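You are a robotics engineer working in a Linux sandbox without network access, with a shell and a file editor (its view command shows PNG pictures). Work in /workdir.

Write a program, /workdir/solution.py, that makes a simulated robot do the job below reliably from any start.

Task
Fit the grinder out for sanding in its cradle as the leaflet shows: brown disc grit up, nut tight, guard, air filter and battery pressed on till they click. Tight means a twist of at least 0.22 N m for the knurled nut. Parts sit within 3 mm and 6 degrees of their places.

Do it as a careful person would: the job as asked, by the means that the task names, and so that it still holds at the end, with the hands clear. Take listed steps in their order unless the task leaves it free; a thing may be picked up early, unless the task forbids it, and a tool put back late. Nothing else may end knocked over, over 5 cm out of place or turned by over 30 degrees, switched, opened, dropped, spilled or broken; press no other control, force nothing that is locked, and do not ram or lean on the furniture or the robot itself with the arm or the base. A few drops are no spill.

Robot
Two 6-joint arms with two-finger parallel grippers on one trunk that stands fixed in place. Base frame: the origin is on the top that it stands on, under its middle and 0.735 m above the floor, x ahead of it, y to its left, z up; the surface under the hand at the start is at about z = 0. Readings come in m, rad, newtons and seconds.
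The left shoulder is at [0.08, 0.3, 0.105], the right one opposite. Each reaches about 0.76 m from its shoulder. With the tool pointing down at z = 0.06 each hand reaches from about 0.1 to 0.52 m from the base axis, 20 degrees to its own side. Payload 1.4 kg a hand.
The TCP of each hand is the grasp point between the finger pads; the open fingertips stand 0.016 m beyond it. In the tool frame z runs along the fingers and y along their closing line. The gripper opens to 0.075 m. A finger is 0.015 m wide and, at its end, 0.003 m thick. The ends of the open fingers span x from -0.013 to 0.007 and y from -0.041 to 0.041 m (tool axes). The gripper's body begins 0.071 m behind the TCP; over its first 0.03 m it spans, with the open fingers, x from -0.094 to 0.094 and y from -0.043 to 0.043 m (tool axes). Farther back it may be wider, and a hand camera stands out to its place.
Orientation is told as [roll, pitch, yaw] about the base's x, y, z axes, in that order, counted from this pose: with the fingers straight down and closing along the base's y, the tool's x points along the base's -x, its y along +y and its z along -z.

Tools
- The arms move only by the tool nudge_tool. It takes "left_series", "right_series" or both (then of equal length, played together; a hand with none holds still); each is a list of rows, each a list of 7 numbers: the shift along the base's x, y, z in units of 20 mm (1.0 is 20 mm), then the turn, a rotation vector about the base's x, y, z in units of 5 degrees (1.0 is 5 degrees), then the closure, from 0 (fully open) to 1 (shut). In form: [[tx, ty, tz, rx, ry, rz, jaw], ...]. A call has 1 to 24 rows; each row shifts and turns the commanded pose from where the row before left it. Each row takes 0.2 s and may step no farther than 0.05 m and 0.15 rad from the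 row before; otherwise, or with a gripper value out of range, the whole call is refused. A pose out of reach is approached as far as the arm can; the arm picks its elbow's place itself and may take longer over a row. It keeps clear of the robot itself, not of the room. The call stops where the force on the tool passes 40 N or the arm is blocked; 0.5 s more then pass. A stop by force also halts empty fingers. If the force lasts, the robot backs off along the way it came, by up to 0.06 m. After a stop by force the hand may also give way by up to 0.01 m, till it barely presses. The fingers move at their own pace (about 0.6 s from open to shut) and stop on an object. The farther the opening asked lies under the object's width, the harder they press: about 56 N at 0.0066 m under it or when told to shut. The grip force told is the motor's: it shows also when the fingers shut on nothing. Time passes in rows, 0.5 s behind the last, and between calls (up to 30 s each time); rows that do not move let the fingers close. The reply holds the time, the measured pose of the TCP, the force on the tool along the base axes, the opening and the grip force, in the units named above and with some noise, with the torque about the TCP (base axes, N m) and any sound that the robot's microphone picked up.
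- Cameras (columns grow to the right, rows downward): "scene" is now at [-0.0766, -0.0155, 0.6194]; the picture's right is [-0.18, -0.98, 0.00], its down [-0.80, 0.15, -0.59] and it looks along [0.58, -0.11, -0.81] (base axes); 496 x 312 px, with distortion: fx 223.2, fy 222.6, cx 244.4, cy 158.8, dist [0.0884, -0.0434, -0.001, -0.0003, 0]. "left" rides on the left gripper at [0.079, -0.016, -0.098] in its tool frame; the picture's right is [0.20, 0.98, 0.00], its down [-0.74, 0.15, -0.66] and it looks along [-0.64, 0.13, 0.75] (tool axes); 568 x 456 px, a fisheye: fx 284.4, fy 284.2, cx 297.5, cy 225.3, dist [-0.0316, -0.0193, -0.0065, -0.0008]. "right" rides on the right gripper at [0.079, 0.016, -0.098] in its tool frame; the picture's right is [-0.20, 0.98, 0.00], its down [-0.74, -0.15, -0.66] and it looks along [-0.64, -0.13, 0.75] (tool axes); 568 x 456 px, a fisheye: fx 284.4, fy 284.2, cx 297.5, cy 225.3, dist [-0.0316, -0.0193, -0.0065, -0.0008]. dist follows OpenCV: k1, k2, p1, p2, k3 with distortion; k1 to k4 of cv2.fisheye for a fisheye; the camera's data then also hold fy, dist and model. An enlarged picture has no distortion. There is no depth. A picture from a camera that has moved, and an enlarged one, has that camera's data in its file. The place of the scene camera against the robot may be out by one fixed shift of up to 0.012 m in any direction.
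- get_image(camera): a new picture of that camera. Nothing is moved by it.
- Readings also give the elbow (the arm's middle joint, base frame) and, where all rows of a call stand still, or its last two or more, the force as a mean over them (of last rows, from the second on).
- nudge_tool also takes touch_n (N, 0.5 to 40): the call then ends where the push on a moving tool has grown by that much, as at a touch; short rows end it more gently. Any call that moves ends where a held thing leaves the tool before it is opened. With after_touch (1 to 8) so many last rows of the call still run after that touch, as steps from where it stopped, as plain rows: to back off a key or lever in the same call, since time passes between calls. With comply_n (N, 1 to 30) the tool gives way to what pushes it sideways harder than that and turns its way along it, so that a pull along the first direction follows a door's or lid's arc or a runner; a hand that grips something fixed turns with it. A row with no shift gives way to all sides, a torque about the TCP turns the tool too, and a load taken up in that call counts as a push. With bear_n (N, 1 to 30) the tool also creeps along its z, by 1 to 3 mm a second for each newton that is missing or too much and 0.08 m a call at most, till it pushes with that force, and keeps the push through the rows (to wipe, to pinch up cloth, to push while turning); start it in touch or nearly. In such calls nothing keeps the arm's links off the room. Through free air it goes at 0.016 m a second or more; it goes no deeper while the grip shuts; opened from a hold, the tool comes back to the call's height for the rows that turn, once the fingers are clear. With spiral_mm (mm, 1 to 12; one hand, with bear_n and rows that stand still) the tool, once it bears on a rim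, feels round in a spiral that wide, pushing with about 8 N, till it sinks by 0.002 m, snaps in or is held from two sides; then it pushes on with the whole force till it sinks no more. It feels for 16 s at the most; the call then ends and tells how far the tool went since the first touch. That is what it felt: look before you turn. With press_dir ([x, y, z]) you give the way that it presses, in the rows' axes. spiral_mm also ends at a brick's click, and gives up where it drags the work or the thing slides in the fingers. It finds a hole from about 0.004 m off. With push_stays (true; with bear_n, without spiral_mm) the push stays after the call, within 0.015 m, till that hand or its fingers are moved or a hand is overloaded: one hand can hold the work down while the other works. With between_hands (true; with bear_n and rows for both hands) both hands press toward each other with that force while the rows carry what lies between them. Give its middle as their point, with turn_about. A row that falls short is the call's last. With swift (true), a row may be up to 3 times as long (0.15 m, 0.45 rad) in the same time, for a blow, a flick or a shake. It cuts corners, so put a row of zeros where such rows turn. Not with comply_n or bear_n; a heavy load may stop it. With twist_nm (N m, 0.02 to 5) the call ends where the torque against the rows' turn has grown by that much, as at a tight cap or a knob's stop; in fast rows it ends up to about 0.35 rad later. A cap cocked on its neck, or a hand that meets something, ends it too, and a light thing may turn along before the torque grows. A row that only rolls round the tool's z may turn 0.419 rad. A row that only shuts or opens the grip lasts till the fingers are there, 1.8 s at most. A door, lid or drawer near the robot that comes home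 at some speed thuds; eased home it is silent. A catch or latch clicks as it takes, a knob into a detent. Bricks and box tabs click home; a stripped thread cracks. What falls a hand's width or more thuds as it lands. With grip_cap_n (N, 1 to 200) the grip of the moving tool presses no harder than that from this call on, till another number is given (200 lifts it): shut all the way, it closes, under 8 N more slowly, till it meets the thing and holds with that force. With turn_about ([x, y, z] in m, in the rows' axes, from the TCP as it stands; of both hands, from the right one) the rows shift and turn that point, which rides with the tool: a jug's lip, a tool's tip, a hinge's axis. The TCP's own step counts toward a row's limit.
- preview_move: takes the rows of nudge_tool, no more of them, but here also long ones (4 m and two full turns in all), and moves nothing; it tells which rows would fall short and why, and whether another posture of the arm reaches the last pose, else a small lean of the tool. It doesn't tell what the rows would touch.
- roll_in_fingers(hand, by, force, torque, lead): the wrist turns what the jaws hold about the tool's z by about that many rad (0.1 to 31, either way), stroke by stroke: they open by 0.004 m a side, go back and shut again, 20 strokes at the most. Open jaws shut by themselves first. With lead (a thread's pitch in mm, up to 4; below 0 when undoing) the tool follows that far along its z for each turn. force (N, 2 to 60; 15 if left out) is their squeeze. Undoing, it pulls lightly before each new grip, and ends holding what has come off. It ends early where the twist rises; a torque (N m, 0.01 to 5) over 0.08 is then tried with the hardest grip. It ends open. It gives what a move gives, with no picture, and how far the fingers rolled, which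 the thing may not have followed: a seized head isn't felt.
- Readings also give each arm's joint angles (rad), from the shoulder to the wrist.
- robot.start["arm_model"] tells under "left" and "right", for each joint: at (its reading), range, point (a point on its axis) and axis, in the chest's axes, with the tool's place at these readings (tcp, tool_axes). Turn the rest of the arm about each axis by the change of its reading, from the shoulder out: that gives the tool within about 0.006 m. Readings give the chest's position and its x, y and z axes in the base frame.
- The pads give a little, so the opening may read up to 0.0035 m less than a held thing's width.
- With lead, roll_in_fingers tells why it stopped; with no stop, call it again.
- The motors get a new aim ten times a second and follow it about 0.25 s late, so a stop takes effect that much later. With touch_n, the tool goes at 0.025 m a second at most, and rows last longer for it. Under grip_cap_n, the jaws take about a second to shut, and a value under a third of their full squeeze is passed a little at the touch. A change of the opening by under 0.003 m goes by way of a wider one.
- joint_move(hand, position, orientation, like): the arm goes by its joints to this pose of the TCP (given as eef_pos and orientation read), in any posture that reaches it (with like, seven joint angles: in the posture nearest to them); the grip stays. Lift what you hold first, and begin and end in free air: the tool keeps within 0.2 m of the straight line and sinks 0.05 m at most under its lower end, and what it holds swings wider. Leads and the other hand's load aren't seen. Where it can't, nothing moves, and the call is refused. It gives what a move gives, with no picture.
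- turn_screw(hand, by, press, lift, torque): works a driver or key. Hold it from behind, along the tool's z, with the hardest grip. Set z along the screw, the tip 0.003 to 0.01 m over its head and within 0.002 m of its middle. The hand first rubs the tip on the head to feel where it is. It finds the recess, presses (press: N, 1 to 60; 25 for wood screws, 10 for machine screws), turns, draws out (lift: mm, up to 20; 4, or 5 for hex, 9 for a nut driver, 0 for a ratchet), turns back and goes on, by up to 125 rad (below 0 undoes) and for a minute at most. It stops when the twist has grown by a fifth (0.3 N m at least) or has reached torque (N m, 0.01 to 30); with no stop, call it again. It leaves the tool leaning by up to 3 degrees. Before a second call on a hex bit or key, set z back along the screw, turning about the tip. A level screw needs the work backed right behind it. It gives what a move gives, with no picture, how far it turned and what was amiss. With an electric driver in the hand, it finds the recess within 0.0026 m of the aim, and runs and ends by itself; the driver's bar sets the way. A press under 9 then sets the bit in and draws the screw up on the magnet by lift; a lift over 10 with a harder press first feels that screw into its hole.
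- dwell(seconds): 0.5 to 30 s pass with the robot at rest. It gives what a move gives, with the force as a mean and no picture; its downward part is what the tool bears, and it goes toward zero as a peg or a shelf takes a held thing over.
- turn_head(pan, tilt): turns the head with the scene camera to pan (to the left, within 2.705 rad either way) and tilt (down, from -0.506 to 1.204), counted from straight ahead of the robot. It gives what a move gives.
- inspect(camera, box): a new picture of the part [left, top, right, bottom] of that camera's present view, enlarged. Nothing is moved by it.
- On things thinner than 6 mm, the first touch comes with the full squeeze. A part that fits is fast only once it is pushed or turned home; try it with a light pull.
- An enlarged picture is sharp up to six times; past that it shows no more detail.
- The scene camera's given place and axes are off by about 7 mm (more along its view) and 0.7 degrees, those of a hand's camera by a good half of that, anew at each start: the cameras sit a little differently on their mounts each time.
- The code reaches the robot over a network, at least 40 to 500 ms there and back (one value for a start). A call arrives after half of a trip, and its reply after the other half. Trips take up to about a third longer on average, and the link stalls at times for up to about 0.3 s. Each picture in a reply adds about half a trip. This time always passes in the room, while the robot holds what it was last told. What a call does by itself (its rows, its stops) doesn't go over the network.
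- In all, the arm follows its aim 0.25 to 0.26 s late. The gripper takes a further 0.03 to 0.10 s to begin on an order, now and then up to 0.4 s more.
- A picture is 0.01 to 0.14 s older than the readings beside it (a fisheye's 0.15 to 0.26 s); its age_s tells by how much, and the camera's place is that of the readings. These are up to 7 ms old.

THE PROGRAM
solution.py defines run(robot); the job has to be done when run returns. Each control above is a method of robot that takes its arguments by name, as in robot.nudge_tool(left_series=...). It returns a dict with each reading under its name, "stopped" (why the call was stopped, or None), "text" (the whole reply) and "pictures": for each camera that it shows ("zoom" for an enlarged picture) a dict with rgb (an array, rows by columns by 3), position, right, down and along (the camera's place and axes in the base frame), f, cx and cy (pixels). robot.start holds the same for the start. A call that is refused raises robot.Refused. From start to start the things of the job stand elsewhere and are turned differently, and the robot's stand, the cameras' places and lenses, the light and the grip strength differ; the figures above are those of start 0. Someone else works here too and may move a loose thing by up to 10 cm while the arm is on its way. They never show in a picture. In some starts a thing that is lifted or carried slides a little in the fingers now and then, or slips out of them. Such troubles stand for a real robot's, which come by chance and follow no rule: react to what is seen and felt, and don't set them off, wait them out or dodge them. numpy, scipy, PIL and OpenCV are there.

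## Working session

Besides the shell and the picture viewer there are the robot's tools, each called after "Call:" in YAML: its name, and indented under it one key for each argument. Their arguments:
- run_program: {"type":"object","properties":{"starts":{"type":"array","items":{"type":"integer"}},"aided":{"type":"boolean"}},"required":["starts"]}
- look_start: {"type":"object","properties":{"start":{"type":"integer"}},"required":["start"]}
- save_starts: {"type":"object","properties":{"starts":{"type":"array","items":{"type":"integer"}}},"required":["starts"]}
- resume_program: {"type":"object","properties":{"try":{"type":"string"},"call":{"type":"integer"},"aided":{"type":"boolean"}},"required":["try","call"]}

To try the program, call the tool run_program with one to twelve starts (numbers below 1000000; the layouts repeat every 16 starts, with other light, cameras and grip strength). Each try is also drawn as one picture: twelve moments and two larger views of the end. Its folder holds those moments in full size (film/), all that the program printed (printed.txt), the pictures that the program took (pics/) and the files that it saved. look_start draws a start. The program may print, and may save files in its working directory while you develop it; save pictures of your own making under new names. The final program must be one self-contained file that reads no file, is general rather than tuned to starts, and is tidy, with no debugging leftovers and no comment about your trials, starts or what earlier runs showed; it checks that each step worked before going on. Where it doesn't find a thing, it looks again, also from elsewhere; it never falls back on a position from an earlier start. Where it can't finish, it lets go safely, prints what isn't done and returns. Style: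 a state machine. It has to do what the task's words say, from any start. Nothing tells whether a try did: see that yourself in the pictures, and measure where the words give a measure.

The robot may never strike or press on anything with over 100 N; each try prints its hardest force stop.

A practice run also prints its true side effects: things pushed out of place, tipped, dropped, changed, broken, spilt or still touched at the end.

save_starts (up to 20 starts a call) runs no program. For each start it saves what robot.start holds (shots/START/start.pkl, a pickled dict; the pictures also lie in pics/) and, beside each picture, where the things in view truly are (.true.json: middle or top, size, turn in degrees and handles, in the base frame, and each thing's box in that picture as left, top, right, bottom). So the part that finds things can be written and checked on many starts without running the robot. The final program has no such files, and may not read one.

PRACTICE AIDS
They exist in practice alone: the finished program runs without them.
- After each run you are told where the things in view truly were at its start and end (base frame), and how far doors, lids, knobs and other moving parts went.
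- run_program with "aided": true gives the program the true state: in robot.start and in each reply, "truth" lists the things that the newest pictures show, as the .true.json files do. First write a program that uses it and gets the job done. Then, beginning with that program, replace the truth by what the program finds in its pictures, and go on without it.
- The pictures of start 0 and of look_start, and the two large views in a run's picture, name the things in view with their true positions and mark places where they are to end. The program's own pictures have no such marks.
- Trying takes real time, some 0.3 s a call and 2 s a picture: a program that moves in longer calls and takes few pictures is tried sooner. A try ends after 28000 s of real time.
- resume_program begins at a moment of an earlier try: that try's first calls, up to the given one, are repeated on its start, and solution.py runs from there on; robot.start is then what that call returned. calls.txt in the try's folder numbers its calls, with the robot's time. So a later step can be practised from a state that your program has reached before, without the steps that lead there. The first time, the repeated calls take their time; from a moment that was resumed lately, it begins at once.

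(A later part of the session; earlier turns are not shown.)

```bash
cd /workdir && cat src/00_geometry.py src/10_kinematics.py src/40_world.py
```

```text
"""Fits a cordless grinder out for sanding: guard, flange, pad, disc, nut, air filter, battery.

Edge models of the parts are laid on the camera pictures; a Kalman filter turns these fits into the poses of
the parts and the errors of arms and cameras. A state machine (class Job) fetches and fits one part after another.
"""
import copy
from dataclasses import dataclass
from functools import lru_cache
from itertools import product

import cv2
import numpy as np
from scipy.spatial import ConvexHull
from scipy.spatial.transform import Rotation

# ---------------------------------------------------------------------------------------------------------------------
# Geometry. A pose is a 4 x 4 matrix, a twist a shift followed by a rotation vector.
# ---------------------------------------------------------------------------------------------------------------------

MM = 0.001
DEG = np.pi / 180
EX, EY, EZ = np.eye(3)
norm = np.linalg.norm


def unit(v):
    v = np.asarray(v, float)
    return v / (norm(v, axis=-1, keepdims=True) + 1e-12)


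def wrap(angle):
    return (angle + np.pi) % (2 * np.pi) - np.pi


def shift(x=0.0, y=0.0, z=0.0):
    T = np.eye(4)
    T[:3, 3] = x, y, z
    return T


def turn(axis, angle):
    """The turn about the x, y or z axis (0, 1, 2); an array of angles gives an array of poses."""
    i, j = (axis + 1) % 3, (axis + 2) % 3
    T = np.zeros(np.shape(angle) + (4, 4))
    T[..., 3, 3] = T[..., axis, axis] = 1
    T[..., i, i] = T[..., j, j] = np.cos(angle)
    T[..., j, i] = np.sin(angle)
    T[..., i, j] = -np.sin(angle)
    return T


def pose(position, rotation):
    T = shift(*position)
    T[:3, :3] = rotation
    return T


def inverse(T):
    return pose(-T[:3, :3].T @ T[:3, 3], T[:3, :3].T)


def carry(T, X):
    """The points X as moved by the pose, or by each of the poses, T."""
    return X @ np.swapaxes(T[..., :3, :3], -1, -2) + T[..., None, :3, 3]


def from_twist(x):
    return pose(x[:3], Rotation.from_rotvec(x[3:]).as_matrix())


def to_twist(T):
    return np.r_[T[:3, 3], Rotation.from_matrix(T[:3, :3]).as_rotvec()]


def adjoint(T):
    R = T[:3, :3]
    return np.block([[R, np.cross(T[:3, 3], R.T).T], [np.zeros((3, 3)), R]])


def between(A, B, share):
    """The pose that lies this share of the straight way from A to B."""
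    return A @ from_twist(share * to_twist(inverse(A) @ B))


def yaw_of(T):
    return np.arctan2(T[1, 0], T[0, 0])


def lean_of(T):
    return np.arccos(np.clip(T[2, 2], -1, 1))


def circle(count, first=0.0, last=360.0):
    """Level unit vectors, evenly spread between two angles in degrees."""
    a = (first + (np.arange(count) + 0.5) / count * (last - first)) * DEG
    return np.stack([np.cos(a), np.sin(a), 0 * a], 1)


# ---------------------------------------------------------------------------------------------------------------------
# The arms' kinematics
# ---------------------------------------------------------------------------------------------------------------------

SIDES = {"left": 1.0, "right": -1.0}
JOINT_LOW = np.array([-2.58309, -1.53589, 0.03491, -1.53589, 0.03491, -2.05949])
JOINT_HIGH = np.array([3.01942, 2.05949, 3.05433, 1.53589, 3.10669, 2.05949])
SHOULDER, UPPER_ARM, FOREARM, WRIST = 0.02, 0.264, (0.245, 0.06), 0.074
ROLL_TO_TOOL = shift(0.1663, 0, -0.044) @ turn(1, np.pi / 2)
FINGERS_DOWN = np.diag([-1.0, 1.0, -1.0, 1.0])
FULL_GAP = 0.075


def base_of(side):
    return np.array([0.06, 0.3 * SIDES[side], 0.105])


def link_frames(side, q):
    """The frames of the six links and of the tool, for one set of joint angles or an array of sets."""
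    s, q = SIDES[side], np.moveaxis(np.asarray(q), -1, 0)
    steps = (shift(*base_of(side)) @ turn(2, -s * q[0]), shift(x=SHOULDER) @ turn(1, q[1]),
             shift(z=UPPER_ARM) @ turn(1, q[2] - np.pi / 2), shift(x=FOREARM[0], z=FOREARM[1]) @ turn(1, q[3]),
             shift(x=WRIST) @ turn(2, s * (q[4] - np.pi / 2)), turn(0, -s * q[5]), ROLL_TO_TOOL)
    frames = [steps[0]]
    for step in steps[1:]:
        frames.append(frames[-1] @ step)
    return frames


def tool_pose(side, q):
    return link_frames(side, q)[-1]


def joint_twists(side, q):
    """Each joint's twist about the base frame's origin, as columns."""
    s = SIDES[side]
    columns = []
    for frame, axis in zip(link_frames(side, q), (-s * EZ, EY, EY, EY, s * EZ, -s * EX)):
        axis = frame[:3, :3] @ axis
        columns.append(np.r_[np.cross(frame[:3, 3], axis), axis])
    return np.array(columns).T


def joint_angles(side, T):
    """The joint angles for one tool pose or an array of them, elbow up; NaN where it is out of reach."""
    s, F = SIDES[side], T @ inverse(ROLL_TO_TOOL)
    w = F[..., :3, 3] - base_of(side)
    swing = np.arctan2(w[..., 1], w[..., 0])
    G = turn(2, -swing) @ F
    bend = np.arcsin(np.clip(G[..., 1, 0], -1, 1))
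    pitch = wrap(np.arctan2(-G[..., 2, 0], G[..., 0, 0]) - np.pi / 2) + np.pi / 2
    H = turn(2, -bend) @ turn(1, -pitch) @ G
    out = np.hypot(w[..., 0], w[..., 1]) - SHOULDER - WRIST * np.cos(pitch)
    up = w[..., 2] + WRIST * np.sin(pitch)
    forearm = np.hypot(*FOREARM)
    cosine = (out ** 2 + up ** 2 - UPPER_ARM ** 2 - forearm ** 2) / (2 * UPPER_ARM * forearm)
    elbow = np.arccos(np.where(np.abs(cosine) <= 1, cosine, np.nan))
    q2 = np.arctan2(out, up) - np.arctan2(forearm * np.sin(elbow), UPPER_ARM + forearm * np.cos(elbow))
    q3 = elbow + np.arctan2(FOREARM[1], FOREARM[0])
    return np.stack([-s * swing, q2, q3, pitch + np.pi / 2 - q2 - q3, s * bend + np.pi / 2,
                     -s * np.arctan2(H[..., 2, 1], H[..., 1, 1])], -1)


def joint_room(q):
    """How far the joints are from their limits and the arm from being stretched out; below zero if out of reach."""
    room = np.minimum(q - JOINT_LOW, JOINT_HIGH - q).min(-1)
    return np.nan_to_num(np.minimum(room, (q[..., 2] - 0.4) / 2), nan=-1.0)


def pointing(heading, tilt, roll=0.0):
    """The tool's turn with its fingers tilted from straight down toward a heading."""
    return turn(2, heading) @ turn(1, -tilt) @ FINGERS_DOWN @ turn(2, roll)


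def tool_reading(reply, side):
    turned = Rotation.from_euler("xyz", reply[side + "_orientation"]).as_matrix()
    return pose(reply[side + "_eef_pos"], turned) @ FINGERS_DOWN


# ---------------------------------------------------------------------------------------------------------------------
# What is known about the room: a Kalman filter over the things' poses and the errors of the arms and cameras
# ---------------------------------------------------------------------------------------------------------------------

JOINT_OFFSET = np.array([12, 12, 12, 25, 30, 40]) * 1e-3
JOINT_SLACK = np.array([3.0, 2.0, 2.0, 3.5, 3.5, 3.5]) * 1e-3
FAIR_FIT, GOOD_FIT, SURE_FIT = 0.42, 0.55, 0.74


def spread(shifts, turns):
    """The covariance of a twist, from its deviations in mm and in degrees."""
    return np.diag(np.r_[np.broadcast_to(shifts, 3) * MM, np.broadcast_to(turns, 3) * DEG] ** 2)


class World:
    """Each unknown is a pose against its parent, or a set of six joint errors. The hands are frames too."""

    def __init__(self):
        self.value, self.parent, self.slot, self.shapes = {}, {}, {}, {}
        self.covariance = np.zeros((0, 0))
        self.joints, self.gap = {}, {}
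        for side in SIDES:
            self.put(side + " offset", np.zeros(6), np.diag(JOINT_OFFSET ** 2))
            self.put(side + " slack", np.zeros(6), np.diag(JOINT_SLACK ** 2))

    def copy(self):
        twin = copy.copy(self)
        twin.__dict__ = {name: value.copy() for name, value in vars(self).items()}
        return twin

    def put(self, name, value, covariance, parent=None):
        if name not in self.slot:
            self.slot[name] = slice(len(self.covariance), len(self.covariance) + 6)
            self.covariance = np.pad(self.covariance, (0, 6))
        k = self.slot[name]
        self.value[name], self.parent[name] = value, parent
        self.covariance[k, :] = self.covariance[:, k] = 0
        self.covariance[k, k] = covariance

    def add(self, name, shape, T, covariance, parent=None):
        self.put(name, T, covariance, parent)
        self.shapes[name] = shape

    def put_seen(self, camera, name, shape, T):
        """Adds a thing that lies at rest where the camera shows it; its place shares the camera's error."""
        self.add(name, shape, inverse(self.eye(camera)) @ T, spread((8, 8, 20), 5), camera + " camera")
        self.attach(name, None)
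        self.rest(name, T)

    def rest(self, name, T):
        """Takes in that the thing has the height and the lean of pose T."""
        now, H = self.relative(name, None)
        H = np.kron(np.eye(2), now[:3, :3]) @ H
        flat = np.diag(np.r_[0, 0, 1 / (0.2 * MM), 1 / (0.15 * DEG), 1 / (0.15 * DEG), 0] ** 2)
        lean = np.cross(now[:3, :3] @ T[2, :3], EZ)
        self.update(H, flat, flat @ np.r_[T[:3, 3] - now[:3, 3], lean])

    def forget(self, name):
        self.shapes.pop(name, None)

    def loosen(self, name, covariance):
        self.covariance[self.slot[name], self.slot[name]] += covariance

    def read_arm(self, side, joints, gap):
        """Takes new readings; the slack in the joints is drawn anew the farther they have gone."""
        moved = np.abs(joints - self.joints.get(side, joints))
        keep, k = np.exp(-moved.sum() / 1.5 - np.minimum(moved, 0.01) * 20), self.slot[side + " slack"]
        self.value[side + " slack"] = self.value[side + " slack"] * keep
        self.covariance[k, :] *= keep[:, None]
        self.covariance[:, k] *= keep
        self.covariance[k, k] += np.diag((1 - keep ** 2) * JOINT_SLACK ** 2)
        self.joints[side], self.gap[side] = joints, gap

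    def joint_error(self, side):
        return self.value[side + " offset"] + self.value[side + " slack"]

    def true_joints(self, side):
        return self.joints[side] + self.joint_error(side)

    def frame(self, name):
        """A frame's pose, and the rates of its twist about the base frame's origin by all unknowns."""
        J = np.zeros((6, len(self.covariance)))
        if name is None:
            return np.eye(4), J
        if name in SIDES:
            q = self.true_joints(name)
            J[:, self.slot[name + " offset"]] = J[:, self.slot[name + " slack"]] = joint_twists(name, q)
            return tool_pose(name, q), J
        T, J = self.frame(self.parent[name])
        T = T @ self.value[name]
        J[:, self.slot[name]] = adjoint(T)
        return T, J

    def pose(self, name):
        return self.frame(name)[0]

    def relative(self, name, base):
        """The pose of one frame in another, and the rates of its own twist."""
        (T, J), (B, K) = self.frame(name), self.frame(base)
        return inverse(B) @ T, adjoint(inverse(T)) @ (J - K)

    def attach(self, name, parent):
        """From now on the thing moves with this parent."""
        T, H = self.relative(name, parent)
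        change = np.eye(len(self.covariance))
        change[self.slot[name]] = H
        self.value[name], self.parent[name], self.covariance = T, parent, change @ self.covariance @ change.T

    def update(self, H, information, pull):
        gain = self.covariance @ H.T @ np.linalg.inv(np.eye(6) + information @ H @ self.covariance @ H.T)
        step = gain @ pull
        self.covariance -= gain @ information @ H @ self.covariance
        self.covariance = (self.covariance + self.covariance.T) / 2
        for name, k in self.slot.items():
            value = self.value[name]
            self.value[name] = value + step[k] if value.ndim == 1 else value @ from_twist(step[k])

    def shape(self, name):
        return hand_shape(round(self.gap[name] / MM * 5) / 5) if name in SIDES else self.shapes[name]

    def arm_balls(self, side):
        frames = link_frames(side, self.true_joints(side))
        return np.vstack([np.c_[carry(frames[link], balls[:, :3]), balls[:, 3]] for link, balls in LINK_BALLS.items()])

    def hider(self, view, but=(), own=None):
        """A test for points in the frame of a camera at pose view: which are hidden by the things or the robot."""
        frames = [(self.shape(name), inverse(self.pose(name)) @ view)
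                  for name in (*SIDES, *self.shapes) if name not in but]
        balls = [self.arm_balls(side) for side in SIDES if side != own]
        for side in SIDES.keys() - {own}:
            camera = hand_balls(side, 0)[-8:]
            balls.append(np.c_[carry(self.pose(side), camera[:, :3]), camera[:, 3]])
        balls = np.vstack(balls)
        centres, radii = carry(inverse(view), balls[:, :3]), balls[:, 3]

        def hidden(X):
            along = unit(X) @ centres.T
            crossed = ((centres ** 2).sum(1) - along ** 2 < radii ** 2) & (along > 0) & (along < norm(X, axis=1)[:, None])
            result = crossed.any(1)
            for shape, T in frames:
                result[~result] = shape.hides(T[:3, 3], carry(T, X[~result]))
            return result

        return hidden

    def eye(self, camera):
        return self.pose(camera + " camera")

    def fit(self, picture, name):
        T, H = self.relative(name, picture.camera + " camera")
        hidden = self.hider(self.eye(picture.camera), (name,), picture.camera)
        return fit_edges(picture, self.shape(name), T, H @ self.covariance @ H.T + spread(0.05, 0.02), hidden), H

    def observe(self, picture, name, needed=FAIR_FIT):
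        """Fits one thing, or a hand's fingers, to the picture and learns from that if the fit is good enough."""
        fit, H = self.fit(picture, name)
        if fit.quality >= needed:
            self.update(H, fit.information, fit.pull)
        return fit

    def track(self, picture, name, upsets, needed=FAIR_FIT):
        """Like observe, for a thing that may have been shifted; upsets are covariances, from the least on."""
        fits = []
        for upset in upsets:
            twin = self.copy()
            twin.loosen(name, upset)
            fits.append(twin.fit(picture, name))
            if fits[0][0].quality > SURE_FIT:
                break
        best = max(fit.quality for fit, _ in fits)
        (fit, H), upset = next(pair for pair in zip(fits, upsets) if pair[0][0].quality >= best - 0.04)
        if fit.quality >= needed:
            self.loosen(name, upset)
            self.update(H, fit.information, fit.pull)
        return fit
```

```bash
cd /workdir && cat src/50_planner.py src/60_arms.py
```

```text
# ---------------------------------------------------------------------------------------------------------------------
# Clearance and routes. Joint angles here are the true ones.
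# ---------------------------------------------------------------------------------------------------------------------

PARK = np.array([-0.5, -0.1, 1.1, 1.2, np.pi / 2, 0.0])
JOINT_REACH = np.array([0.5, 0.5, 0.45, 0.25, 0.2, 0.12])
ROUTE_CLEARANCE, AMPLE_CLEARANCE = 0.025, 0.018
CRUISING_HEIGHT = 0.14
FINGER_WEIGHT = 2.5
LEAST_ROOM, AMPLE_ROOM = 0.07, 0.2


def bounds_shape():
    """The far end and the sides of the bench, which the arms keep out of."""
    s = Shape()
    s.block((615, -900, 0), (900, 900, 200))
    s.block((730, -900, 0), (900, 900, 900))
    for side in (-1, 1):
        s.block((-300, side * 790, 0), (900, side * 900, 900))
    return s.finish()


FIXTURES = [(pillar_shape(62, 700), np.eye(4)), (bounds_shape(), np.eye(4)),
            *((arm_foot_shape(), shift(*base_of(side)[:2])) for side in SIDES)]


def other(side):
    return "left" if side == "right" else "right"


def dense(points, step=0.008):
    """The joint path through these points, cut so fine that no part of the arm goes much more than a step."""
    path = [points[0]]
        count = max(1, int(np.ceil(norm((b - a) * JOINT_REACH) / step)))
        path += list(np.linspace(a, b, count + 1)[1:])


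def near_as_can(side, T):
    """The joint angles for a tool pose, drawn in where it is too far and kept off their limits."""
    inward = unit((base_of(side) - T[:3, 3]) * (1, 1, 0))
    Q = joint_angles(side, np.array([shift(*inward * 0.005 * k) @ T for k in range(24)]))
    return np.clip(Q[np.argmax(Q[:, 2] > 0.56)], JOINT_LOW + LEAST_ROOM + 0.02, JOINT_HIGH - LEAST_ROOM - 0.02)


def ball_gaps(centres, radii, balls):
    return (norm(centres[:, :, None] - balls[..., None, :, :3], axis=-1) - radii[:, None] - balls[..., None, :, 3]).min((1, 2))


class Planner:
    def __init__(self, world):
        self.world = world

    def obstacles(self, but=()):
        """The things that do not ride in a hand."""
        world = self.world
        return FIXTURES + [(shape, world.pose(name)) for name, shape in world.shapes.items()
                           if name not in but and world.parent[name] not in SIDES]

    def load(self, side):
        """The points of what this hand holds, in the tool frame."""
        held = [carry(self.world.value[name], shape.skin) for name, shape in self.world.shapes.items()
                if self.world.parent[name] == side]
        return np.vstack(held) if held else None

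    @staticmethod
    def distance(X, radii, obstacles, close=False):
        """The least distance of each set of balls. In close work, that of the fingers counts several times."""
        fine = close & (radii == 0)
        distance = X[..., 2] + 0.01 * fine
        for shape, T in obstacles:
            near = norm(X - carry(T, shape.middle[None]), axis=-1) < shape.reach + radii + ROUTE_CLEARANCE
            matters = np.broadcast_to(radii + ROUTE_CLEARANCE, near.shape)[near]
            distance[near] = np.minimum(distance[near], shape.distance(carry(inverse(T), X[near]), matters))
        return ((distance - radii) * np.where(fine, FINGER_WEIGHT, 1)).min(-1)

    @staticmethod
    def edge_distance(tools, gap, obstacles, wanted):
        """The hand's distance from the things' edges, which may be thin enough to pass between its points."""
        distance, tools = np.ones(len(tools)), tools[wanted]
        edges = np.vstack([carry(T, shape.P) for shape, T in obstacles])
        edges = edges[norm(edges[:, None] - tools[::20, :3, 3], axis=2).min(1, initial=1) < 0.14]
        X = (edges - tools[:, None, :3, 3]) @ tools[:, :3, :3]
        distance[wanted] = hand_shape(round(gap / MM)).distance(X, AMPLE_CLEARANCE / FINGER_WEIGHT).min(1, initial=1)
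        return distance

    def clearance(self, side, Q, gap, obstacles, load=None, close=False):
        """For each set of joint angles, the arm's least distance from everything; -1 where it is out of reach."""
        result = np.full(len(Q), -1.0)
        reached = np.flatnonzero(joint_room(Q) > LEAST_ROOM)
        hand = hand_balls(side, round(gap / MM))
        far_hand = np.r_[carry(self.world.pose(other(side)), np.array([[0, 0, -0.07]]))[0], 0.12]
        far_arm = np.vstack([self.world.arm_balls(other(side)), far_hand])
        for part in np.split(reached, range(300, len(reached), 300)) if len(reached) else ():
            frames = link_frames(side, Q[part])
            groups = {link: carry(frames[link], balls[:, :3]) for link, balls in {**LINK_BALLS, 6: hand}.items()}
            X = np.concatenate([groups[link] for link in (2, 3, 4, 6)], 1)
            radii = np.concatenate([LINK_BALLS[2], LINK_BALLS[3], LINK_BALLS[4], hand])[:, 3]
            least = np.minimum(self.distance(X, radii, obstacles, close), ball_gaps(X[:, ::2], radii[::2], far_arm))
            own = np.concatenate([np.insert(groups[link], 3, LINK_BALLS[link][:, 3], 2) for link in (1, 2)], 1)
            least = np.minimum(least, ball_gaps(groups[6][:, ::-7], hand[::-7, 3], own) + 0.012)
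            if close:
                least = np.minimum(least, FINGER_WEIGHT * self.edge_distance(frames[6], gap, obstacles, least > 0))
            if load is not None:
                least = np.minimum(least, self.distance(carry(frames[6], load), np.zeros(len(load)), obstacles, close))
            result[part] = np.minimum(least, ROUTE_CLEARANCE)
        return result

    def ease(self, side, tools, gaps, obstacles):
        """For each row of tool poses, from 0 (cannot be passed through) to 1 (with room to spare everywhere)."""
        Q = joint_angles(side, tools)
        gaps = np.broadcast_to(gaps, Q.shape[:2])
        ease = np.clip((joint_room(Q).min(1) - LEAST_ROOM) / AMPLE_ROOM, 0, 1)
        for k, gap in product(range(Q.shape[1]), np.unique(gaps)):
            rows = (ease > 0) & (gaps[:, k] == gap)
            clearance = self.clearance(side, Q[rows, k], gap, obstacles, close=True)
            ease[rows] = np.clip(clearance / AMPLE_CLEARANCE, 0, ease[rows])
        return ease

    def route(self, side, goal, gap):
        """The points of a clear joint path to the goal, or None."""
        if joint_room(goal) <= LEAST_ROOM:
            return None
        start, obstacles, load = self.world.true_joints(side), self.obstacles(), self.load(side)
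        start = np.clip(start, JOINT_LOW + LEAST_ROOM + 0.01, JOINT_HIGH - LEAST_ROOM - 0.01)
        ends = np.array([start, goal])
        at_ends = self.clearance(side, ends, gap, obstacles, load)

        def is_clear(points):
            path = dense(points, 0.012)
            tips = tool_pose(side, path)[:, :3, 3]
            funnels = tips[[0, -1], 2] + 1.5 * norm(tips[:, None, :2] - tips[[0, -1], :2], axis=2) - 0.015
            if (tips[:, 2] < np.minimum(funnels.min(1), CRUISING_HEIGHT)).any():
                return False
            from_ends = norm((path[:, None] - ends) * JOINT_REACH, axis=2)
            needed = np.minimum((at_ends + 0.15 * from_ends).min(1), ROUTE_CLEARANCE - 0.002) - 0.0015
            return all((self.clearance(side, path[k::4], gap, obstacles, load) >= needed[k::4]).all() for k in (2, 0, 1, 3))

        def raised(q, by):
            upright = near_as_can(side, shift(z=by) @ tool_pose(side, q))
            return upright if joint_room(upright) > LEAST_ROOM else q - 2.2 * by * np.eye(6)[1]

        def length(points):
            return norm(np.diff(points, axis=0) * JOINT_REACH, axis=1).sum()

        lifts = (0.0, 0.03, 0.06, 0.1, 0.15, 0.2)
        ways = [[start, raised(start, a), raised(goal, b), goal] for a, b in product(lifts, lifts)]
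        ways += [[start, raised(start, a), np.r_[start[0], PARK[1:]], np.r_[goal[0], PARK[1:]], raised(goal, b), goal]
                 for a, b in product(lifts[:4], lifts[:4])]
        random = np.random.default_rng(0)
        ways += [[start, raised(start, 0.03), (start + goal + PARK) / 3 + random.normal(0, 0.4, 6), raised(goal, 0.03), goal]
                 for _ in range(60)]
        return next((way for way in sorted(map(np.array, ways), key=length) if is_clear(way)), None)


# ---------------------------------------------------------------------------------------------------------------------
# Moving the arms
# ---------------------------------------------------------------------------------------------------------------------

FRICTION = np.array([10, 17, 17, 19, 15, 15]) * 1e-3
STIFFNESS = np.array([60, 60, 60, 30, 8, 8])
LEAST_MOTION = np.array([8, 10, 12, 16, 16, 20]) * 1e-3
BRISK, STEADY, SLOW = 0.035, 0.012, 0.004


class Setback(Exception):
    """A step did not go as planned."""


class Arms:
    """Each joint trails its aim by its friction, against its way of going, and by a sag that is measured on the go."""

    def __init__(self, robot, world):
        self.robot, self.world = robot, world
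        self.read(robot.start)
        self.aim = {side: tool_reading(robot.start, side) for side in SIDES}
        self.opening = dict(world.gap)
        self.going = {side: np.zeros(6) for side in SIDES}
        self.sag = {side: np.zeros(6) for side in SIDES}
        self.clicks = 0

    def read(self, reply):
        self.reply = reply
        for side in SIDES:
            self.world.read_arm(side, joint_angles(side, tool_reading(reply, side)), reply[side + "_finger_gap"])

    def row(self, side, aim, opening):
        turned = Rotation.from_matrix(aim[:3, :3] @ self.aim[side][:3, :3].T).as_rotvec()
        moved, self.aim[side] = aim[:3, 3] - self.aim[side][:3, 3], aim
        self.opening[side] = opening
        return [*map(float, moved / 0.02), *map(float, turned / (5 * DEG)), float(np.clip(1 - opening / FULL_GAP, 0, 1))]

    def play(self, side, aims, openings=None, **options):
        """Sends the aims as rows; tells why the call was stopped, if it was."""
        openings = np.broadcast_to(self.opening[side] if openings is None else openings, len(aims))
        for first in range(0, len(aims), 24):
            rows = [self.row(side, *pair) for pair in list(zip(aims, openings))[first:first + 24]]
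            self.read(self.robot.nudge_tool(**{side + "_series": rows}, **options))
            self.clicks += any(sound in self.reply["text"] for sound in ("click", "snap"))
            if self.reply["stopped"]:
                self.aim[side] = tool_pose(side, self.world.joints[side] + self.sag[side])
                self.going[side] = np.zeros(6)
                return self.reply["stopped"]
        return None

    def aims_for(self, side, points, pace):
        """Aims that lead the arm along a true joint path, easing in and out."""
        path = dense(np.asarray(points), 0.002) - self.world.joint_error(side)
        tools = tool_pose(side, path)
        turned = Rotation.from_matrix(tools[1:, :3, :3] @ np.swapaxes(tools[:-1, :3, :3], 1, 2)).magnitude()
        rows = np.maximum(norm(np.diff(path, axis=0) * JOINT_REACH, axis=1) / pace, turned / min(3 * pace + 0.005, 0.135))
        rows = np.r_[0, np.cumsum(np.maximum(rows, norm(np.diff(tools[:, :3, 3], axis=0), axis=1) / pace))]
        count = int(np.ceil(rows[-1])) + 2
        speeds = np.minimum(1, np.minimum((np.arange(count) + 1) / 2, (count - np.arange(count)) / 3))
        marks = np.cumsum(speeds) / speeds.sum() * rows[-1]
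        aims, turning_point = [], path[0]
        for q in np.array([np.interp(marks, rows, joint) for joint in path.T]).T:
            moves = np.abs(q - turning_point) > 0.0015
            self.going[side] = np.where(moves, np.sign(q - turning_point), self.going[side])
            turning_point = np.where(moves, q, turning_point)
            aim = tool_pose(side, np.clip(q + self.sag[side] + FRICTION * self.going[side], JOINT_LOW, JOINT_HIGH))
            last = aims[-1] if aims else self.aim[side]
            step = to_twist(inverse(last) @ aim)
            parts = int(max(norm(step[:3]) / 0.047, norm(step[3:]) / 0.143)) + 1
            aims += [between(last, aim, (k + 1) / parts) for k in range(parts)]
        return aims

    def follow(self, side, points, pace=BRISK, opening=None, free=True, **options):
        """Follows a true joint path from where the arm is. After a free move the sag is measured anew."""
        if not np.isfinite(points).all():
            raise Setback("a pose is out of reach")
        before = self.world.joints[side]
        aims = self.aims_for(side, [self.world.true_joints(side), *points], pace)
        stopped = self.play(side, aims, opening, **options)
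        if free and not stopped:
            sag = joint_angles(side, self.aim[side]) - self.world.joints[side] - FRICTION * self.going[side]
            went = np.abs(np.diff([before, *(np.array(points) - self.world.joint_error(side))], axis=0)).max(0)
            self.sag[side] = np.where((went > 0.6 * LEAST_MOTION) & np.isfinite(sag), sag, self.sag[side])
        return stopped

    def straight(self, side, start, goal):
        """The true joint path along the straight way between two tool poses."""
        step = to_twist(inverse(start) @ goal)
        count = int(max(norm(step[:3]) / 0.01, norm(step[3:]) / 0.05)) + 1
        return joint_angles(side, np.array([between(start, goal, (k + 1) / count) for k in range(count)]))

    def glide(self, side, goal, pace=STEADY, **options):
        return self.follow(side, self.straight(side, self.world.pose(side), goal), pace, **options)

    def run_up(self, side, goal, way):
        """The joint angles from which every joint has a definite way to go as the tool comes along this vector."""
        end = joint_angles(side, goal)
        motion = end - joint_angles(side, shift(*-way) @ goal)
        direction = np.where(np.abs(motion) > 0.002, np.sign(motion), np.where(self.going[side] < 0, -1, 1))
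        return end - direction * np.maximum(np.abs(motion), LEAST_MOTION)

    def settle(self, side, goal, way=-0.008 * EZ):
        """Comes to a pose exactly. Friction bars small corrections, so it backs off and comes in again."""
        start, end = self.run_up(side, goal, way), joint_angles(side, goal)
        before = self.world.true_joints(side)
        aims = self.aims_for(side, [before, start], STEADY) + self.aims_for(side, [start, end], SLOW)
        stopped = self.play(side, aims)
        if not stopped:
            self.sag[side] = joint_angles(side, self.aim[side]) - self.world.joints[side] - FRICTION * self.going[side]
        return stopped

    def bear(self, side, aim, wrench, shares):
        """Adds to an aim the joint offsets with which the arm exerts a wrench (about the origin), a share in each row."""
        offsets = wrench @ joint_twists(side, self.world.true_joints(side)) / STIFFNESS
        return self.play(side, tool_pose(side, joint_angles(side, aim) + np.outer(shares, offsets)))

    def jaws(self, side, opening, **options):
        return self.play(side, [self.aim[side]], opening, **options)
```

```bash
cd /workdir && cat src/70_eyes.py src/80_parts.py
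```

```text
# ---------------------------------------------------------------------------------------------------------------------
# Looking
# ---------------------------------------------------------------------------------------------------------------------

CELL = 0.006
TABLE = np.stack(np.meshgrid(np.arange(0.0, 0.66, CELL), np.arange(-0.72, 0.66, CELL), [0.0], indexing="ij"), -1)[:, :, 0]
BENCH = (TABLE[..., 0] > 0.11) | (np.abs(np.abs(TABLE[..., 1]) - 0.3) > 0.11)
WORK_AREA = BENCH & (np.abs(TABLE[..., 0] - 0.32) < 0.26) & (np.abs(TABLE[..., 1] + 0.05) < 0.6)
STAND_TOP = 0.06
LEAFLET_WIDTH = 0.44
FAIR_FIND, SURE_FIND = 0.83, 0.95
TILE = np.array([180, 113])


@dataclass
class Kind:
    shape: Shape
    level: float = 0.0
    symmetry: int = 1

    @property
    def yaws(self):
        return np.arange(0, 360 / self.symmetry, 10) * DEG if self.symmetry else np.zeros(1)


# In the order in which they are sought: what is found masks the places that it hides. Symmetry 0 means round.
KINDS = {
    "grinder": Kind(grinder_shape()),
    "pad": Kind(pad_shape(), STAND_TOP, 0),
    "blue disc": Kind(disc_shape("blue"), STAND_TOP, 0),
    "disc": Kind(disc_shape("brown"), STAND_TOP, 0),
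    "battery": Kind(battery_shape()),
    "guard": Kind(guard_shape()),
    "filter": Kind(filter_shape(), symmetry=2),
    "nut": Kind(nut_shape(), symmetry=0),
    "flange": Kind(flange_shape(), symmetry=0),
}


class Eyes:
    def __init__(self, robot, world):
        self.robot, self.world = robot, world
        self.lens = {}
        self.unseen = WORK_AREA.copy()

    def mount_hand_camera(self, side, reply):
        """Takes the camera's given place on the hand and corrects it by a picture of the fingers."""
        data = reply["pictures"][side]
        self.lens[side] = Picture(side, data)
        mount = inverse(tool_reading(reply, side)) @ camera_pose(data)
        self.world.put(side + " camera", mount, spread((2.5, 2.5, 6), 0.3), side)
        self.world.observe(self.lens[side], side)

    def mount_scene_camera(self):
        self.robot.turn_head(pan=0.0, tilt=0.95)
        data = self.robot.get_image(camera="scene")["pictures"]["scene"]
        self.lens["scene"] = Picture("scene", data)
        self.world.put("scene camera", camera_pose(data), spread((6, 6, 12), 0.6))

    def whole(self, camera):
        return Picture(camera, self.robot.get_image(camera=camera)["pictures"][camera])

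    def enlarged(self, camera, box):
        return Picture(camera, self.robot.inspect(camera=camera, box=[int(v) for v in box])["pictures"]["zoom"])

    def close_up(self, camera, points):
        """An enlarged picture of these points of the room, or None if the camera does not have them in view."""
        lens, X = self.lens[camera], carry(inverse(self.world.eye(camera)), points)
        u = lens.project(X[lens.shows(X)])
        if len(u) < 0.3 * len(X):
            return None
        middle, half = (u.min(0) + u.max(0)) / 2, np.ptp(u, axis=0) / 2
        if camera == "scene":
            half = max(*((half + 5) / lens.size), 1 / 12) * lens.size
            return self.enlarged(camera, np.r_[np.maximum(middle - half, 0), np.minimum(middle + half, lens.size)])
        half = max(half.max() + 14, 48)
        corners = np.clip(middle + half * np.array(lattice((-1, 1), (-1, 1))), 0, lens.size)
        if norm(corners - lens.centre, axis=1).max() > 0.97 * lens.focal[0]:
            return self.whole(camera)
        return self.enlarged(camera, np.r_[corners[0], corners[-1]])

    def points_of(self, name):
        return carry(self.world.pose(name), self.world.shapes[name].skin)

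    def share_in_view(self, camera, points, but=()):
        view = self.world.eye(camera)
        X = carry(inverse(view), points)
        return np.mean(self.lens[camera].shows(X) & ~self.world.hider(view, but, camera)(X))

    def in_view(self, picture, points):
        view = self.world.eye(picture.camera)
        X = carry(inverse(view), points.reshape(-1, 3))
        shown = picture.shows(X)
        shown[shown] = ~self.world.hider(view, own=picture.camera)(X[shown])
        if picture.camera in SIDES:
            shown &= X[:, 1] < 0.25 * X[:, 2]
        return X.reshape(points.shape), shown.reshape(points.shape[:-1])

    def scene_survey(self):
        """A sharp picture of those parts of the table that are unseen so far and now in the scene camera's view."""
        lens = self.lens["scene"]
        X, shown = self.in_view(lens, TABLE[self.unseen])
        if shown.sum() < 60:
            return None
        u = lens.project(X[shown])
        low, high = np.maximum(u.min(0) - (15, 35), 0), np.minimum(u.max(0) + 15, lens.size)
        counts = np.maximum(1, np.ceil((high - low - 8) / (TILE - 8))).astype(int)
        corners = [np.minimum(corner, lens.size - TILE)
                   for corner in product(*(np.linspace(a, b, n) for a, b, n in zip(low, high - TILE, counts)))]
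        wanted = [corner for corner in corners if ((u > corner) & (u < corner + TILE + 15)).all(1).sum() > 10]
        return Picture.joined([self.enlarged("scene", np.r_[corner, corner + TILE]) for corner in wanted or corners])

    def viewpoints(self, planner):
        """Arm postures from which a hand's camera shows the unseen cells, the most telling first."""
        cells, views = TABLE[self.unseen] + 0.005 * EZ, []
        if not len(cells):
            return views
        cells = cells[::len(cells) // 200 + 1]
        for side, target in product(SIDES, cells[::len(cells) // 6 + 1]):
            tools = np.array([shift(*target) @ pointing(heading * DEG, tilt * DEG) @ shift(0.02, 0, -back)
                              for heading in range(0, 360, 30) for tilt, back in ((10, 0.15), (25, 0.18), (40, 0.21))])
            Q = joint_angles(side, tools)
            for q in Q[planner.clearance(side, Q, FULL_GAP, planner.obstacles()) > 0.02]:
                twin = self.world.copy()
                twin.joints[side] = q - twin.joint_error(side)
                X, shown = Eyes(None, twin).in_view(self.lens[side], cells)
                views.append(((shown & self.sharp(self.lens[side], X)).mean(), side, q))
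        return sorted((view for view in views if view[0] > 0), key=lambda view: -view[0])

    @staticmethod
    def sharp(picture, X):
        return norm(X, axis=-1) < 0.0016 * picture.focal[0]

    def search(self, picture, names):
        """Looks for these things all over the picture and adds those that it finds to the world."""
        X, shown = self.in_view(picture, TABLE[::3, ::3])
        if not shown.any():
            return
        colours = picture.colour_layers(X[shown])
        if "leaflet" not in self.world.shapes and picture.camera == "scene":
            self.find_leaflet(picture, colours["white"])
        for name in names:
            self.find(picture, colours, name)
        X, shown = self.in_view(picture, TABLE + 0.006 * EZ)
        self.unseen &= cv2.erode((shown & self.sharp(picture, X)).astype(np.uint8), np.ones((3, 3))) == 0
        self.drop_taken_cells()

    def drop_taken_cells(self):
        """No part can have its middle right next to another thing's foot."""
        for name, shape in self.world.shapes.items():
            cells = carry(inverse(self.world.pose(name)), TABLE[self.unseen] + 0.005 * EZ)
            self.unseen[self.unseen] = shape.distance(cells, 0.02) > 0.012

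    def find_leaflet(self, picture, white):
        """Its foot is the near edge of the large white patches at the back of the table."""
        X, shown = self.in_view(picture, TABLE)
        mask = (picture.value_at(white, picture.project(X)) > 0.5) & shown & (TABLE[..., 0] > 0.4)
        _, labels, sizes, _ = cv2.connectedComponentsWithStats(mask.astype(np.uint8))
        mask &= sizes[labels, cv2.CC_STAT_AREA] > 80
        columns = np.flatnonzero(mask.any(0))
        if len(columns) < 30:
            return
        edge = TABLE[mask.argmax(0)[columns], columns]
        yaw = min(np.arange(-20, 21) * DEG, key=lambda a: np.median(
            np.abs((depth := edge @ turn(2, a)[:3, 0]) - np.percentile(depth, 30))))
        depth, across = (edge @ turn(2, yaw)[:3, :2]).T
        front = np.percentile(depth, 30)
        across = across[np.abs(depth - front) < 0.03]
        foot = turn(2, yaw) @ shift(front - CELL, (across.min() + across.max()) / 2)
        width = LEAFLET_WIDTH + abs(LEAFLET_WIDTH - np.ptp(across))
        self.world.add("leaflet", leaflet_shape(width / MM + 15), foot, spread(0.1, 0.1))

    def spots(self, picture, colours, kind):
        """The places at which the thing's colour patches, at its best yaw, stand out most."""
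        shares = np.ones((len(kind.yaws), *TABLE.shape[:2]), np.float32)
        for colour, points in kind.shape.patches:
            share, heights = np.zeros_like(shares), (points[:, 2] / 0.015).round()
            for points_there in (points[heights == height] for height in set(heights)):
                X, shown = self.in_view(picture, TABLE + (kind.level + points_there[:, 2].mean()) * EZ)
                layer = picture.value_at(colours[colour], picture.project(X)) * (shown & BENCH)
                layer = np.pad(cv2.GaussianBlur(layer, (0, 0), 0.7), 40)
                for k, yaw in enumerate(kind.yaws):
                    for i, j in 40 + (carry(turn(2, yaw), points_there)[:, :2] / CELL).round().astype(int):
                        share[k] += layer[i:i + len(TABLE), j:j + TABLE.shape[1]] / len(points)
            shares *= (share + 0.05) ** (1 / len(kind.shape.patches))
        share = shares.max(0)
        share -= cv2.GaussianBlur(share, (0, 0), 1.2 * min(kind.shape.reach, 0.06) / CELL)
        peaks = np.argwhere((share == cv2.dilate(share, np.ones((7, 7)))) & (share > 0.1))
        return [TABLE[i, j] for i, j in sorted(peaks, key=lambda peak: -share[tuple(peak)])[:4 if kind.symmetry else 15]]

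    @staticmethod
    def colour_shares(picture, colours, shape, T, hidden, steps):
        """For each colour patch of a shape at pose T in the camera's frame and each shift, the share that shows."""
        shares = []
        for colour, patch in shape.patches:
            patch = patch[~hidden(carry(T, patch))]
            X = carry(T, patch + steps[:, None])
            shares.append(picture.value_at(colours[colour], picture.project(X)).sum(1) / max(1, len(patch)))
        return np.array(shares)

    def lays(self, picture, colours, kind, spot):
        """The few poses near a spot that best explain colours and edges."""
        view = self.world.eye(picture.camera)
        hidden = self.world.hider(view, own=picture.camera)
        steps = np.array(lattice(*[np.linspace(-0.014, 0.014, 15)] * 2, [0.0]))
        scores, poses = np.zeros(len(kind.yaws)), [None] * len(kind.yaws)
        for k, yaw in enumerate(kind.yaws):
            T = shift(*spot[:2], kind.level) @ turn(2, yaw)
            u, normals, rates = picture.edges_of(kind.shape, inverse(view) @ T, hidden, most=120)
            if len(u) < 25:
                continue
            blur = 2.5 if 0.002 * norm(rates[:, :, :2], axis=1).mean() < 5 else 4.0
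            edges = picture.edge_match(u + np.einsum("nai,ki->kna", rates[:, :, :3], steps), normals, blur)
            shares = self.colour_shares(picture, colours, kind.shape, inverse(view) @ T, hidden, steps)
            score = np.where(shares[0] > 0.3, edges + 0.3 * shares[0] + 0.15 * shares[1:].sum(0), 0)
            scores[k], poses[k] = score.max(), T @ shift(*steps[score.argmax()])
        peaks = (scores >= np.max([np.roll(scores, k) for k in (-2, -1, 1, 2)], 0)) & (scores > 0.75 * scores.max())
        return [poses[k] for k in np.argsort(-scores) if peaks[k]][:3]

    def rate(self, picture, colours, name, T):
        """How well the thing fits the picture from this pose on; zero if it does not."""
        world, shape = self.world.copy(), KINDS[name].shape
        world.put_seen(picture.camera, name, shape, T)
        fit = world.observe(picture, name)
        T = world.relative(name, picture.camera + " camera")[0]
        whole = picture.edges_of(shape, T, lambda X: np.zeros(len(X), bool))[0]
        hidden = world.hider(world.eye(picture.camera), (name,), picture.camera)
        shares = self.colour_shares(picture, colours, shape, T, hidden, np.zeros((1, 3)))[:, 0]
        if fit.quality < GOOD_FIT or fit.count < 0.45 * len(whole) or shares[0] < 0.3:
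            return 0.0
        return fit.quality + 0.3 * shares.mean()

    def find(self, picture, colours, name):
        world, kind, best = self.world, KINDS[name], (0.0, None)
        world.forget(name)
        for spot in self.spots(picture, colours, kind):
            if best[0] < SURE_FIND:
                rated = [(self.rate(picture, colours, name, T), T) for T in self.lays(picture, colours, kind, spot)]
                best = max([best, *rated], key=lambda pair: pair[0])
        if best[0] < FAIR_FIND:
            return
        world.put_seen(picture.camera, name, kind.shape, best[1])
        world.observe(picture, name)
        if name == "grinder":
            world.loosen(name, spread((0, 0, 0.2), (0.7, 0.2, 0)))
            world.add("cradle", cradle_shape(), np.eye(4), spread((6, 1.5, 0.3), (0.5, 0.3, 0.6)), name)
            world.observe(picture, "cradle")
            world.attach("cradle", None)
        elif kind.level:
            world.add(name + " stand", stand_shape(), shift(z=-kind.level), spread((1, 1, 0.1), 0.1), name)
            world.attach(name + " stand", None)


# ---------------------------------------------------------------------------------------------------------------------
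# The parts: how they can be held, where they belong, and the choice among the holds
# ---------------------------------------------------------------------------------------------------------------------

SPINDLE_TOP = 0.164
HOVER = 0.055
TILTS = (-30, -15, 0, 10, 18, 25, 32, 39, 46)
GOOD_TAKE = 0.3
STROKE_STEPS = 36


@dataclass
class Grip:
    """The tool's pose in a thing's frame as the jaws begin to close (tool) and once it is lifted (held)."""
    tool: np.ndarray
    held: np.ndarray
    width: float
    opening: float
    cost: float


def side_grip(at, heading, tilt, width, opening, cost=0.0):
    """Upright fingers whose lowest corners flank the point at; mm and degrees."""
    t = tilt * DEG
    behind, above = 1.5 + 0.13 * tilt, 16 * np.cos(t) + 5.5 * abs(np.sin(t))
    tool = shift(*np.array(at) * MM) @ turn(2, heading * DEG) @ shift(-behind * MM, 0, above * MM) @ pointing(0, t)
    return Grip(tool, tool, width * MM, opening * MM, cost + abs(tilt - 25) / 400)


def ring_grips(width):
    return [side_grip((0, 0, 0), 0, tilt, width, width + 16) for tilt in TILTS]


def tight_ring_grips(width):
    """Narrowly opened fingers, some falling short of the part's middle, to draw it out of a tight place."""
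    return [side_grip(-np.sign(tilt) * short * circle(1, heading, heading)[0], heading, tilt,
                      width - short ** 2 / 20, width + 7 - short // 4, short / 30)
            for heading, tilt, short in product((0, 7.5), range(-42, 49, 6), (0, 4, 8)) if abs(tilt) > 20 or not short]


def guard_grips():
    return [side_grip(57 * circle(1, at, at)[0] + 32 * EZ, at + across, tilt, 2, 24)
            for at, across, tilt in product(range(-72, 73, 18), (-90, 90), TILTS[2:])]


def battery_grips():
    return ([side_grip((4, 0, 74), heading, tilt, 62.6, 75) for heading, tilt in product((0, 180), TILTS)]
            + [side_grip((5.5, 0, 83), heading, tilt, 44.1, 58, 0.1) for heading, tilt in product((-90, 90), TILTS)])


def rim_grips(height, thickness):
    """One finger over a disc's rim and one under it. Near the table the hand has to dip, and the disc dips with it."""
    grips = []
    for dip, slant, roll in product((0, 16, 24, 32, 40, 48), range(-60, 61, 15), (-90, 90)):
        pinch = shift(-0.042, 0, height * MM) @ turn(2, slant * DEG)
        tool, held = (pinch @ pointing(0, (90 - angle) * DEG, roll * DEG) @ shift(z=-0.009) for angle in (dip, 0))
        grips.append(Grip(tool, held, thickness * MM, (thickness + 16 + dip * 0.4) * MM, dip / 80))
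    return grips


@dataclass
class Part:
    """seat: its place on the grinder. entry, release: the heights there at which it first touches and is let go.
    It is fitted with one of the grips; the spare grips only serve to move it to a better place."""
    title: str
    seat: tuple
    entry: float
    release: float
    grips: list
    spare_grips: list = ()
    clicks: bool = False
    lean: float = 0.0

    def at(self, height):
        return shift(*self.seat[:2], height)


PARTS = {
    "guard": Part("guard", (0, 0, 0.1049), 0.1217, 0.105, guard_grips(), clicks=True),
    "flange": Part("steel flange", (0, 0, 0.1258), SPINDLE_TOP, 0.128, ring_grips(38), tight_ring_grips(38)),
    "pad": Part("backing pad", (0, 0, 0.1338), SPINDLE_TOP, 0.135, rim_grips(14, 7.5)),
    "disc": Part("brown disc", (0, 0, 0.1519), SPINDLE_TOP, 0.158, rim_grips(0.5, 1), lean=7 * DEG),
    "nut": Part("knurled nut", (0, 0, 0.153), SPINDLE_TOP, 0.161, ring_grips(40), tight_ring_grips(40)),
    "filter": Part("air filter", (0.152, 0, 0.0583), 0.0987, 0.059, [side_grip((0, 0, 25), 0, t, 56.8, 75) for t in TILTS],
                   [side_grip((0, 0, 34), 90, t, 41.8, 60, 0.1) for t in TILTS], clicks=True),
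    "battery": Part("battery", (0.2404, 0, 0.028), 0.0981, 0.029, battery_grips(), clicks=True),
}


@dataclass
class Take:
    """A hand's way to a thing: the grip, with the thing's frame spun by one of its symmetries, and the way in."""
    side: str
    grip: Grip
    spin: np.ndarray
    way: np.ndarray
    score: float
    direct: bool

    def tool(self, T, back=0.0):
        return T @ self.spin @ shift(*-back * self.way) @ self.grip.tool

    def way_in(self, T):
        return [self.tool(T, back * HOVER) for back in (0, 0.25, 0.55, 1)]


def spins_of(name):
    count = KINDS[name].symmetry or 24
    return turn(2, np.arange(count) * 2 * np.pi / count)


def raised(heights):
    return np.array([shift(z=height) for height in heights])


def freed(width):
    return min(width + 0.005, FULL_GAP)


class Chooser:
    def __init__(self, world, planner):
        self.world, self.planner = world, planner

    @staticmethod
    def stretch(side, T):
        """An arm that reaches far is a less exact one."""
        return max(0.0, norm(T[:2, 3] - base_of(side)[:2]) - 0.42)

    def put_ease(self, name, side, held, width, places, heights):
        """For each of the places, how easily this hold lowers the part through the heights and lets go at the first."""
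        poses = raised(heights) @ places[:, None] @ held
        tools = np.concatenate([poses[:, :1], poses, poses[:, :1] @ shift(z=-0.03)], 1)
        gaps = [freed(width), *[width] * len(heights), freed(width)]
        return self.planner.ease(side, tools, gaps, self.planner.obstacles((name,)))

    def seat_ease(self, name, side, held, width):
        """The same for each spin of the part on its seat."""
        part, top = PARTS[name], max(PARTS[name].entry, SPINDLE_TOP if name == "guard" else 0)
        places = self.world.pose("grinder") @ part.at(0) @ spins_of(name) @ turn(1, part.lean)
        return self.put_ease(name, side, held, width, places, (part.release, (part.release + top) / 2, top + 0.008))

    def seating_grips(self, name):
        """The sides and grips with which the part can be fitted, and how easily."""
        holds = {grip.held.tobytes(): grip for grip in PARTS[name].grips}
        ease = {(side, key): self.seat_ease(name, side, grip.held, grip.width).max()
                for side in SIDES for key, grip in holds.items()}
        options = [(side, grip, ease[side, grip.held.tobytes()]) for side in SIDES for grip in PARTS[name].grips]
        return [option for option in options if option[2] > 0.05]

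    def takes(self, name, T, options, direct):
        """The ways to take the part from pose T with these sides and grips, the best first."""
        obstacles, takes = self.planner.obstacles((name,)) + [(KINDS[name].shape, T)], []
        for side in SIDES:
            some = [Take(side, grip, spin, way, score, direct) for hand, grip, score in options if hand == side
                    for spin in spins_of(name) for way in (grip.tool[:3, 2], -EZ)[:1 if KINDS[name].level else 2]]
            if not some:
                continue
            tools, gaps = np.array([take.way_in(T) for take in some]), [[take.grip.opening] for take in some]
            for take, ease in zip(some, self.planner.ease(side, tools, gaps, obstacles)):
                if ease > 0:
                    take.score = min(ease, take.score) + 0.1 * (ease + take.score) - take.grip.cost - self.stretch(side, T)
                    takes.append(take)
        return sorted(takes, key=lambda take: -take.score)

    def best_takes(self, name, may_shift):
        """Ways that lead straight to the seat; where those are poor, ways to move the part to a better place first."""
        part, T = PARTS[name], self.world.pose(name)
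        takes = self.takes(name, T, self.seating_grips(name), True)
        for grips in (part.grips, part.spare_grips):
            if not takes or (takes[0].score < GOOD_TAKE and may_shift):
                takes += self.takes(name, T, [(side, grip, 0.6) for side in SIDES for grip in grips], False)
                takes.sort(key=lambda take: -take.score - 0.1 * take.direct)
        return takes

    def stroke(self):
        """The side, the grip and the falling angles about the spindle that give the nut its longest easy turn."""
        angles, obstacles, options = -np.arange(0, 720, 5) * DEG, self.planner.obstacles(("nut", "disc", "pad")), []
        places = self.world.pose("grinder") @ turn(2, angles[:72, None]) @ raised((PARTS["nut"].seat[2], SPINDLE_TOP))
        for side, grip in product(SIDES, PARTS["nut"].grips):
            easy = np.tile(self.planner.ease(side, places @ grip.tool, grip.opening, obstacles) > 0.2, 2)
            for run in np.split(np.arange(len(easy)), np.flatnonzero(~easy)):
                run = run[1:STROKE_STEPS]
                options.append((len(run) / STROKE_STEPS - 4 * grip.cost - 2 * self.stretch(side, places[0, 0]), side, grip, run))
        _, side, grip, run = max((option for option in options if len(option[3]) > 8), key=lambda option: option[0])
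        return side, grip, angles[run]

    def resting_place(self, name, side, held, width):
        """A free place on the table to which this hold can bring the part, and from which it is easy to fit."""
        shape, obstacles = KINDS[name].shape, self.planner.obstacles((name,))
        spots = np.array(lattice(np.arange(0.14, 0.46, 0.04), np.arange(-0.4, 0.25, 0.04), [0.02]))
        room = np.min([spots[:, 2] + 0.13, *(thing.distance(carry(inverse(T), spots), 1.0) for thing, T in obstacles)], 0)
        room -= norm(shape.skin[:, :2], axis=1).max()
        appeal = np.minimum(room, 0.09) - 0.15 * norm(spots[:, :2] - (0.26, -0.12), axis=1)
        options, best = sorted(self.seating_grips(name), key=lambda option: option[1].cost - option[2])[:24], (-9, None)
        spots, appeal = spots[room > 0.02], appeal[room > 0.02]
        for _ in range(min(5, len(spots))):
            spot = spots[appeal.argmax()]
            appeal -= 0.05 * (norm(spots - spot, axis=1) < 0.09)
            places = shift(*spot[:2]) @ turn(2, np.arange(0, 360, 20) * DEG)
            eases = self.put_ease(name, side, held, width, places, (0, 0.025, HOVER))
            for k in np.argsort(-eases)[:len(places) if KINDS[name].symmetry else 1]:
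                if eases[k] > max(best[0], 0):
                    takes = self.takes(name, places[k], options, True)
                    best = max(best, (min(eases[k], takes[0].score if takes else -1), places[k]), key=lambda pair: pair[0])
            if best[0] > 0.7:
                break
        return best[1]
```

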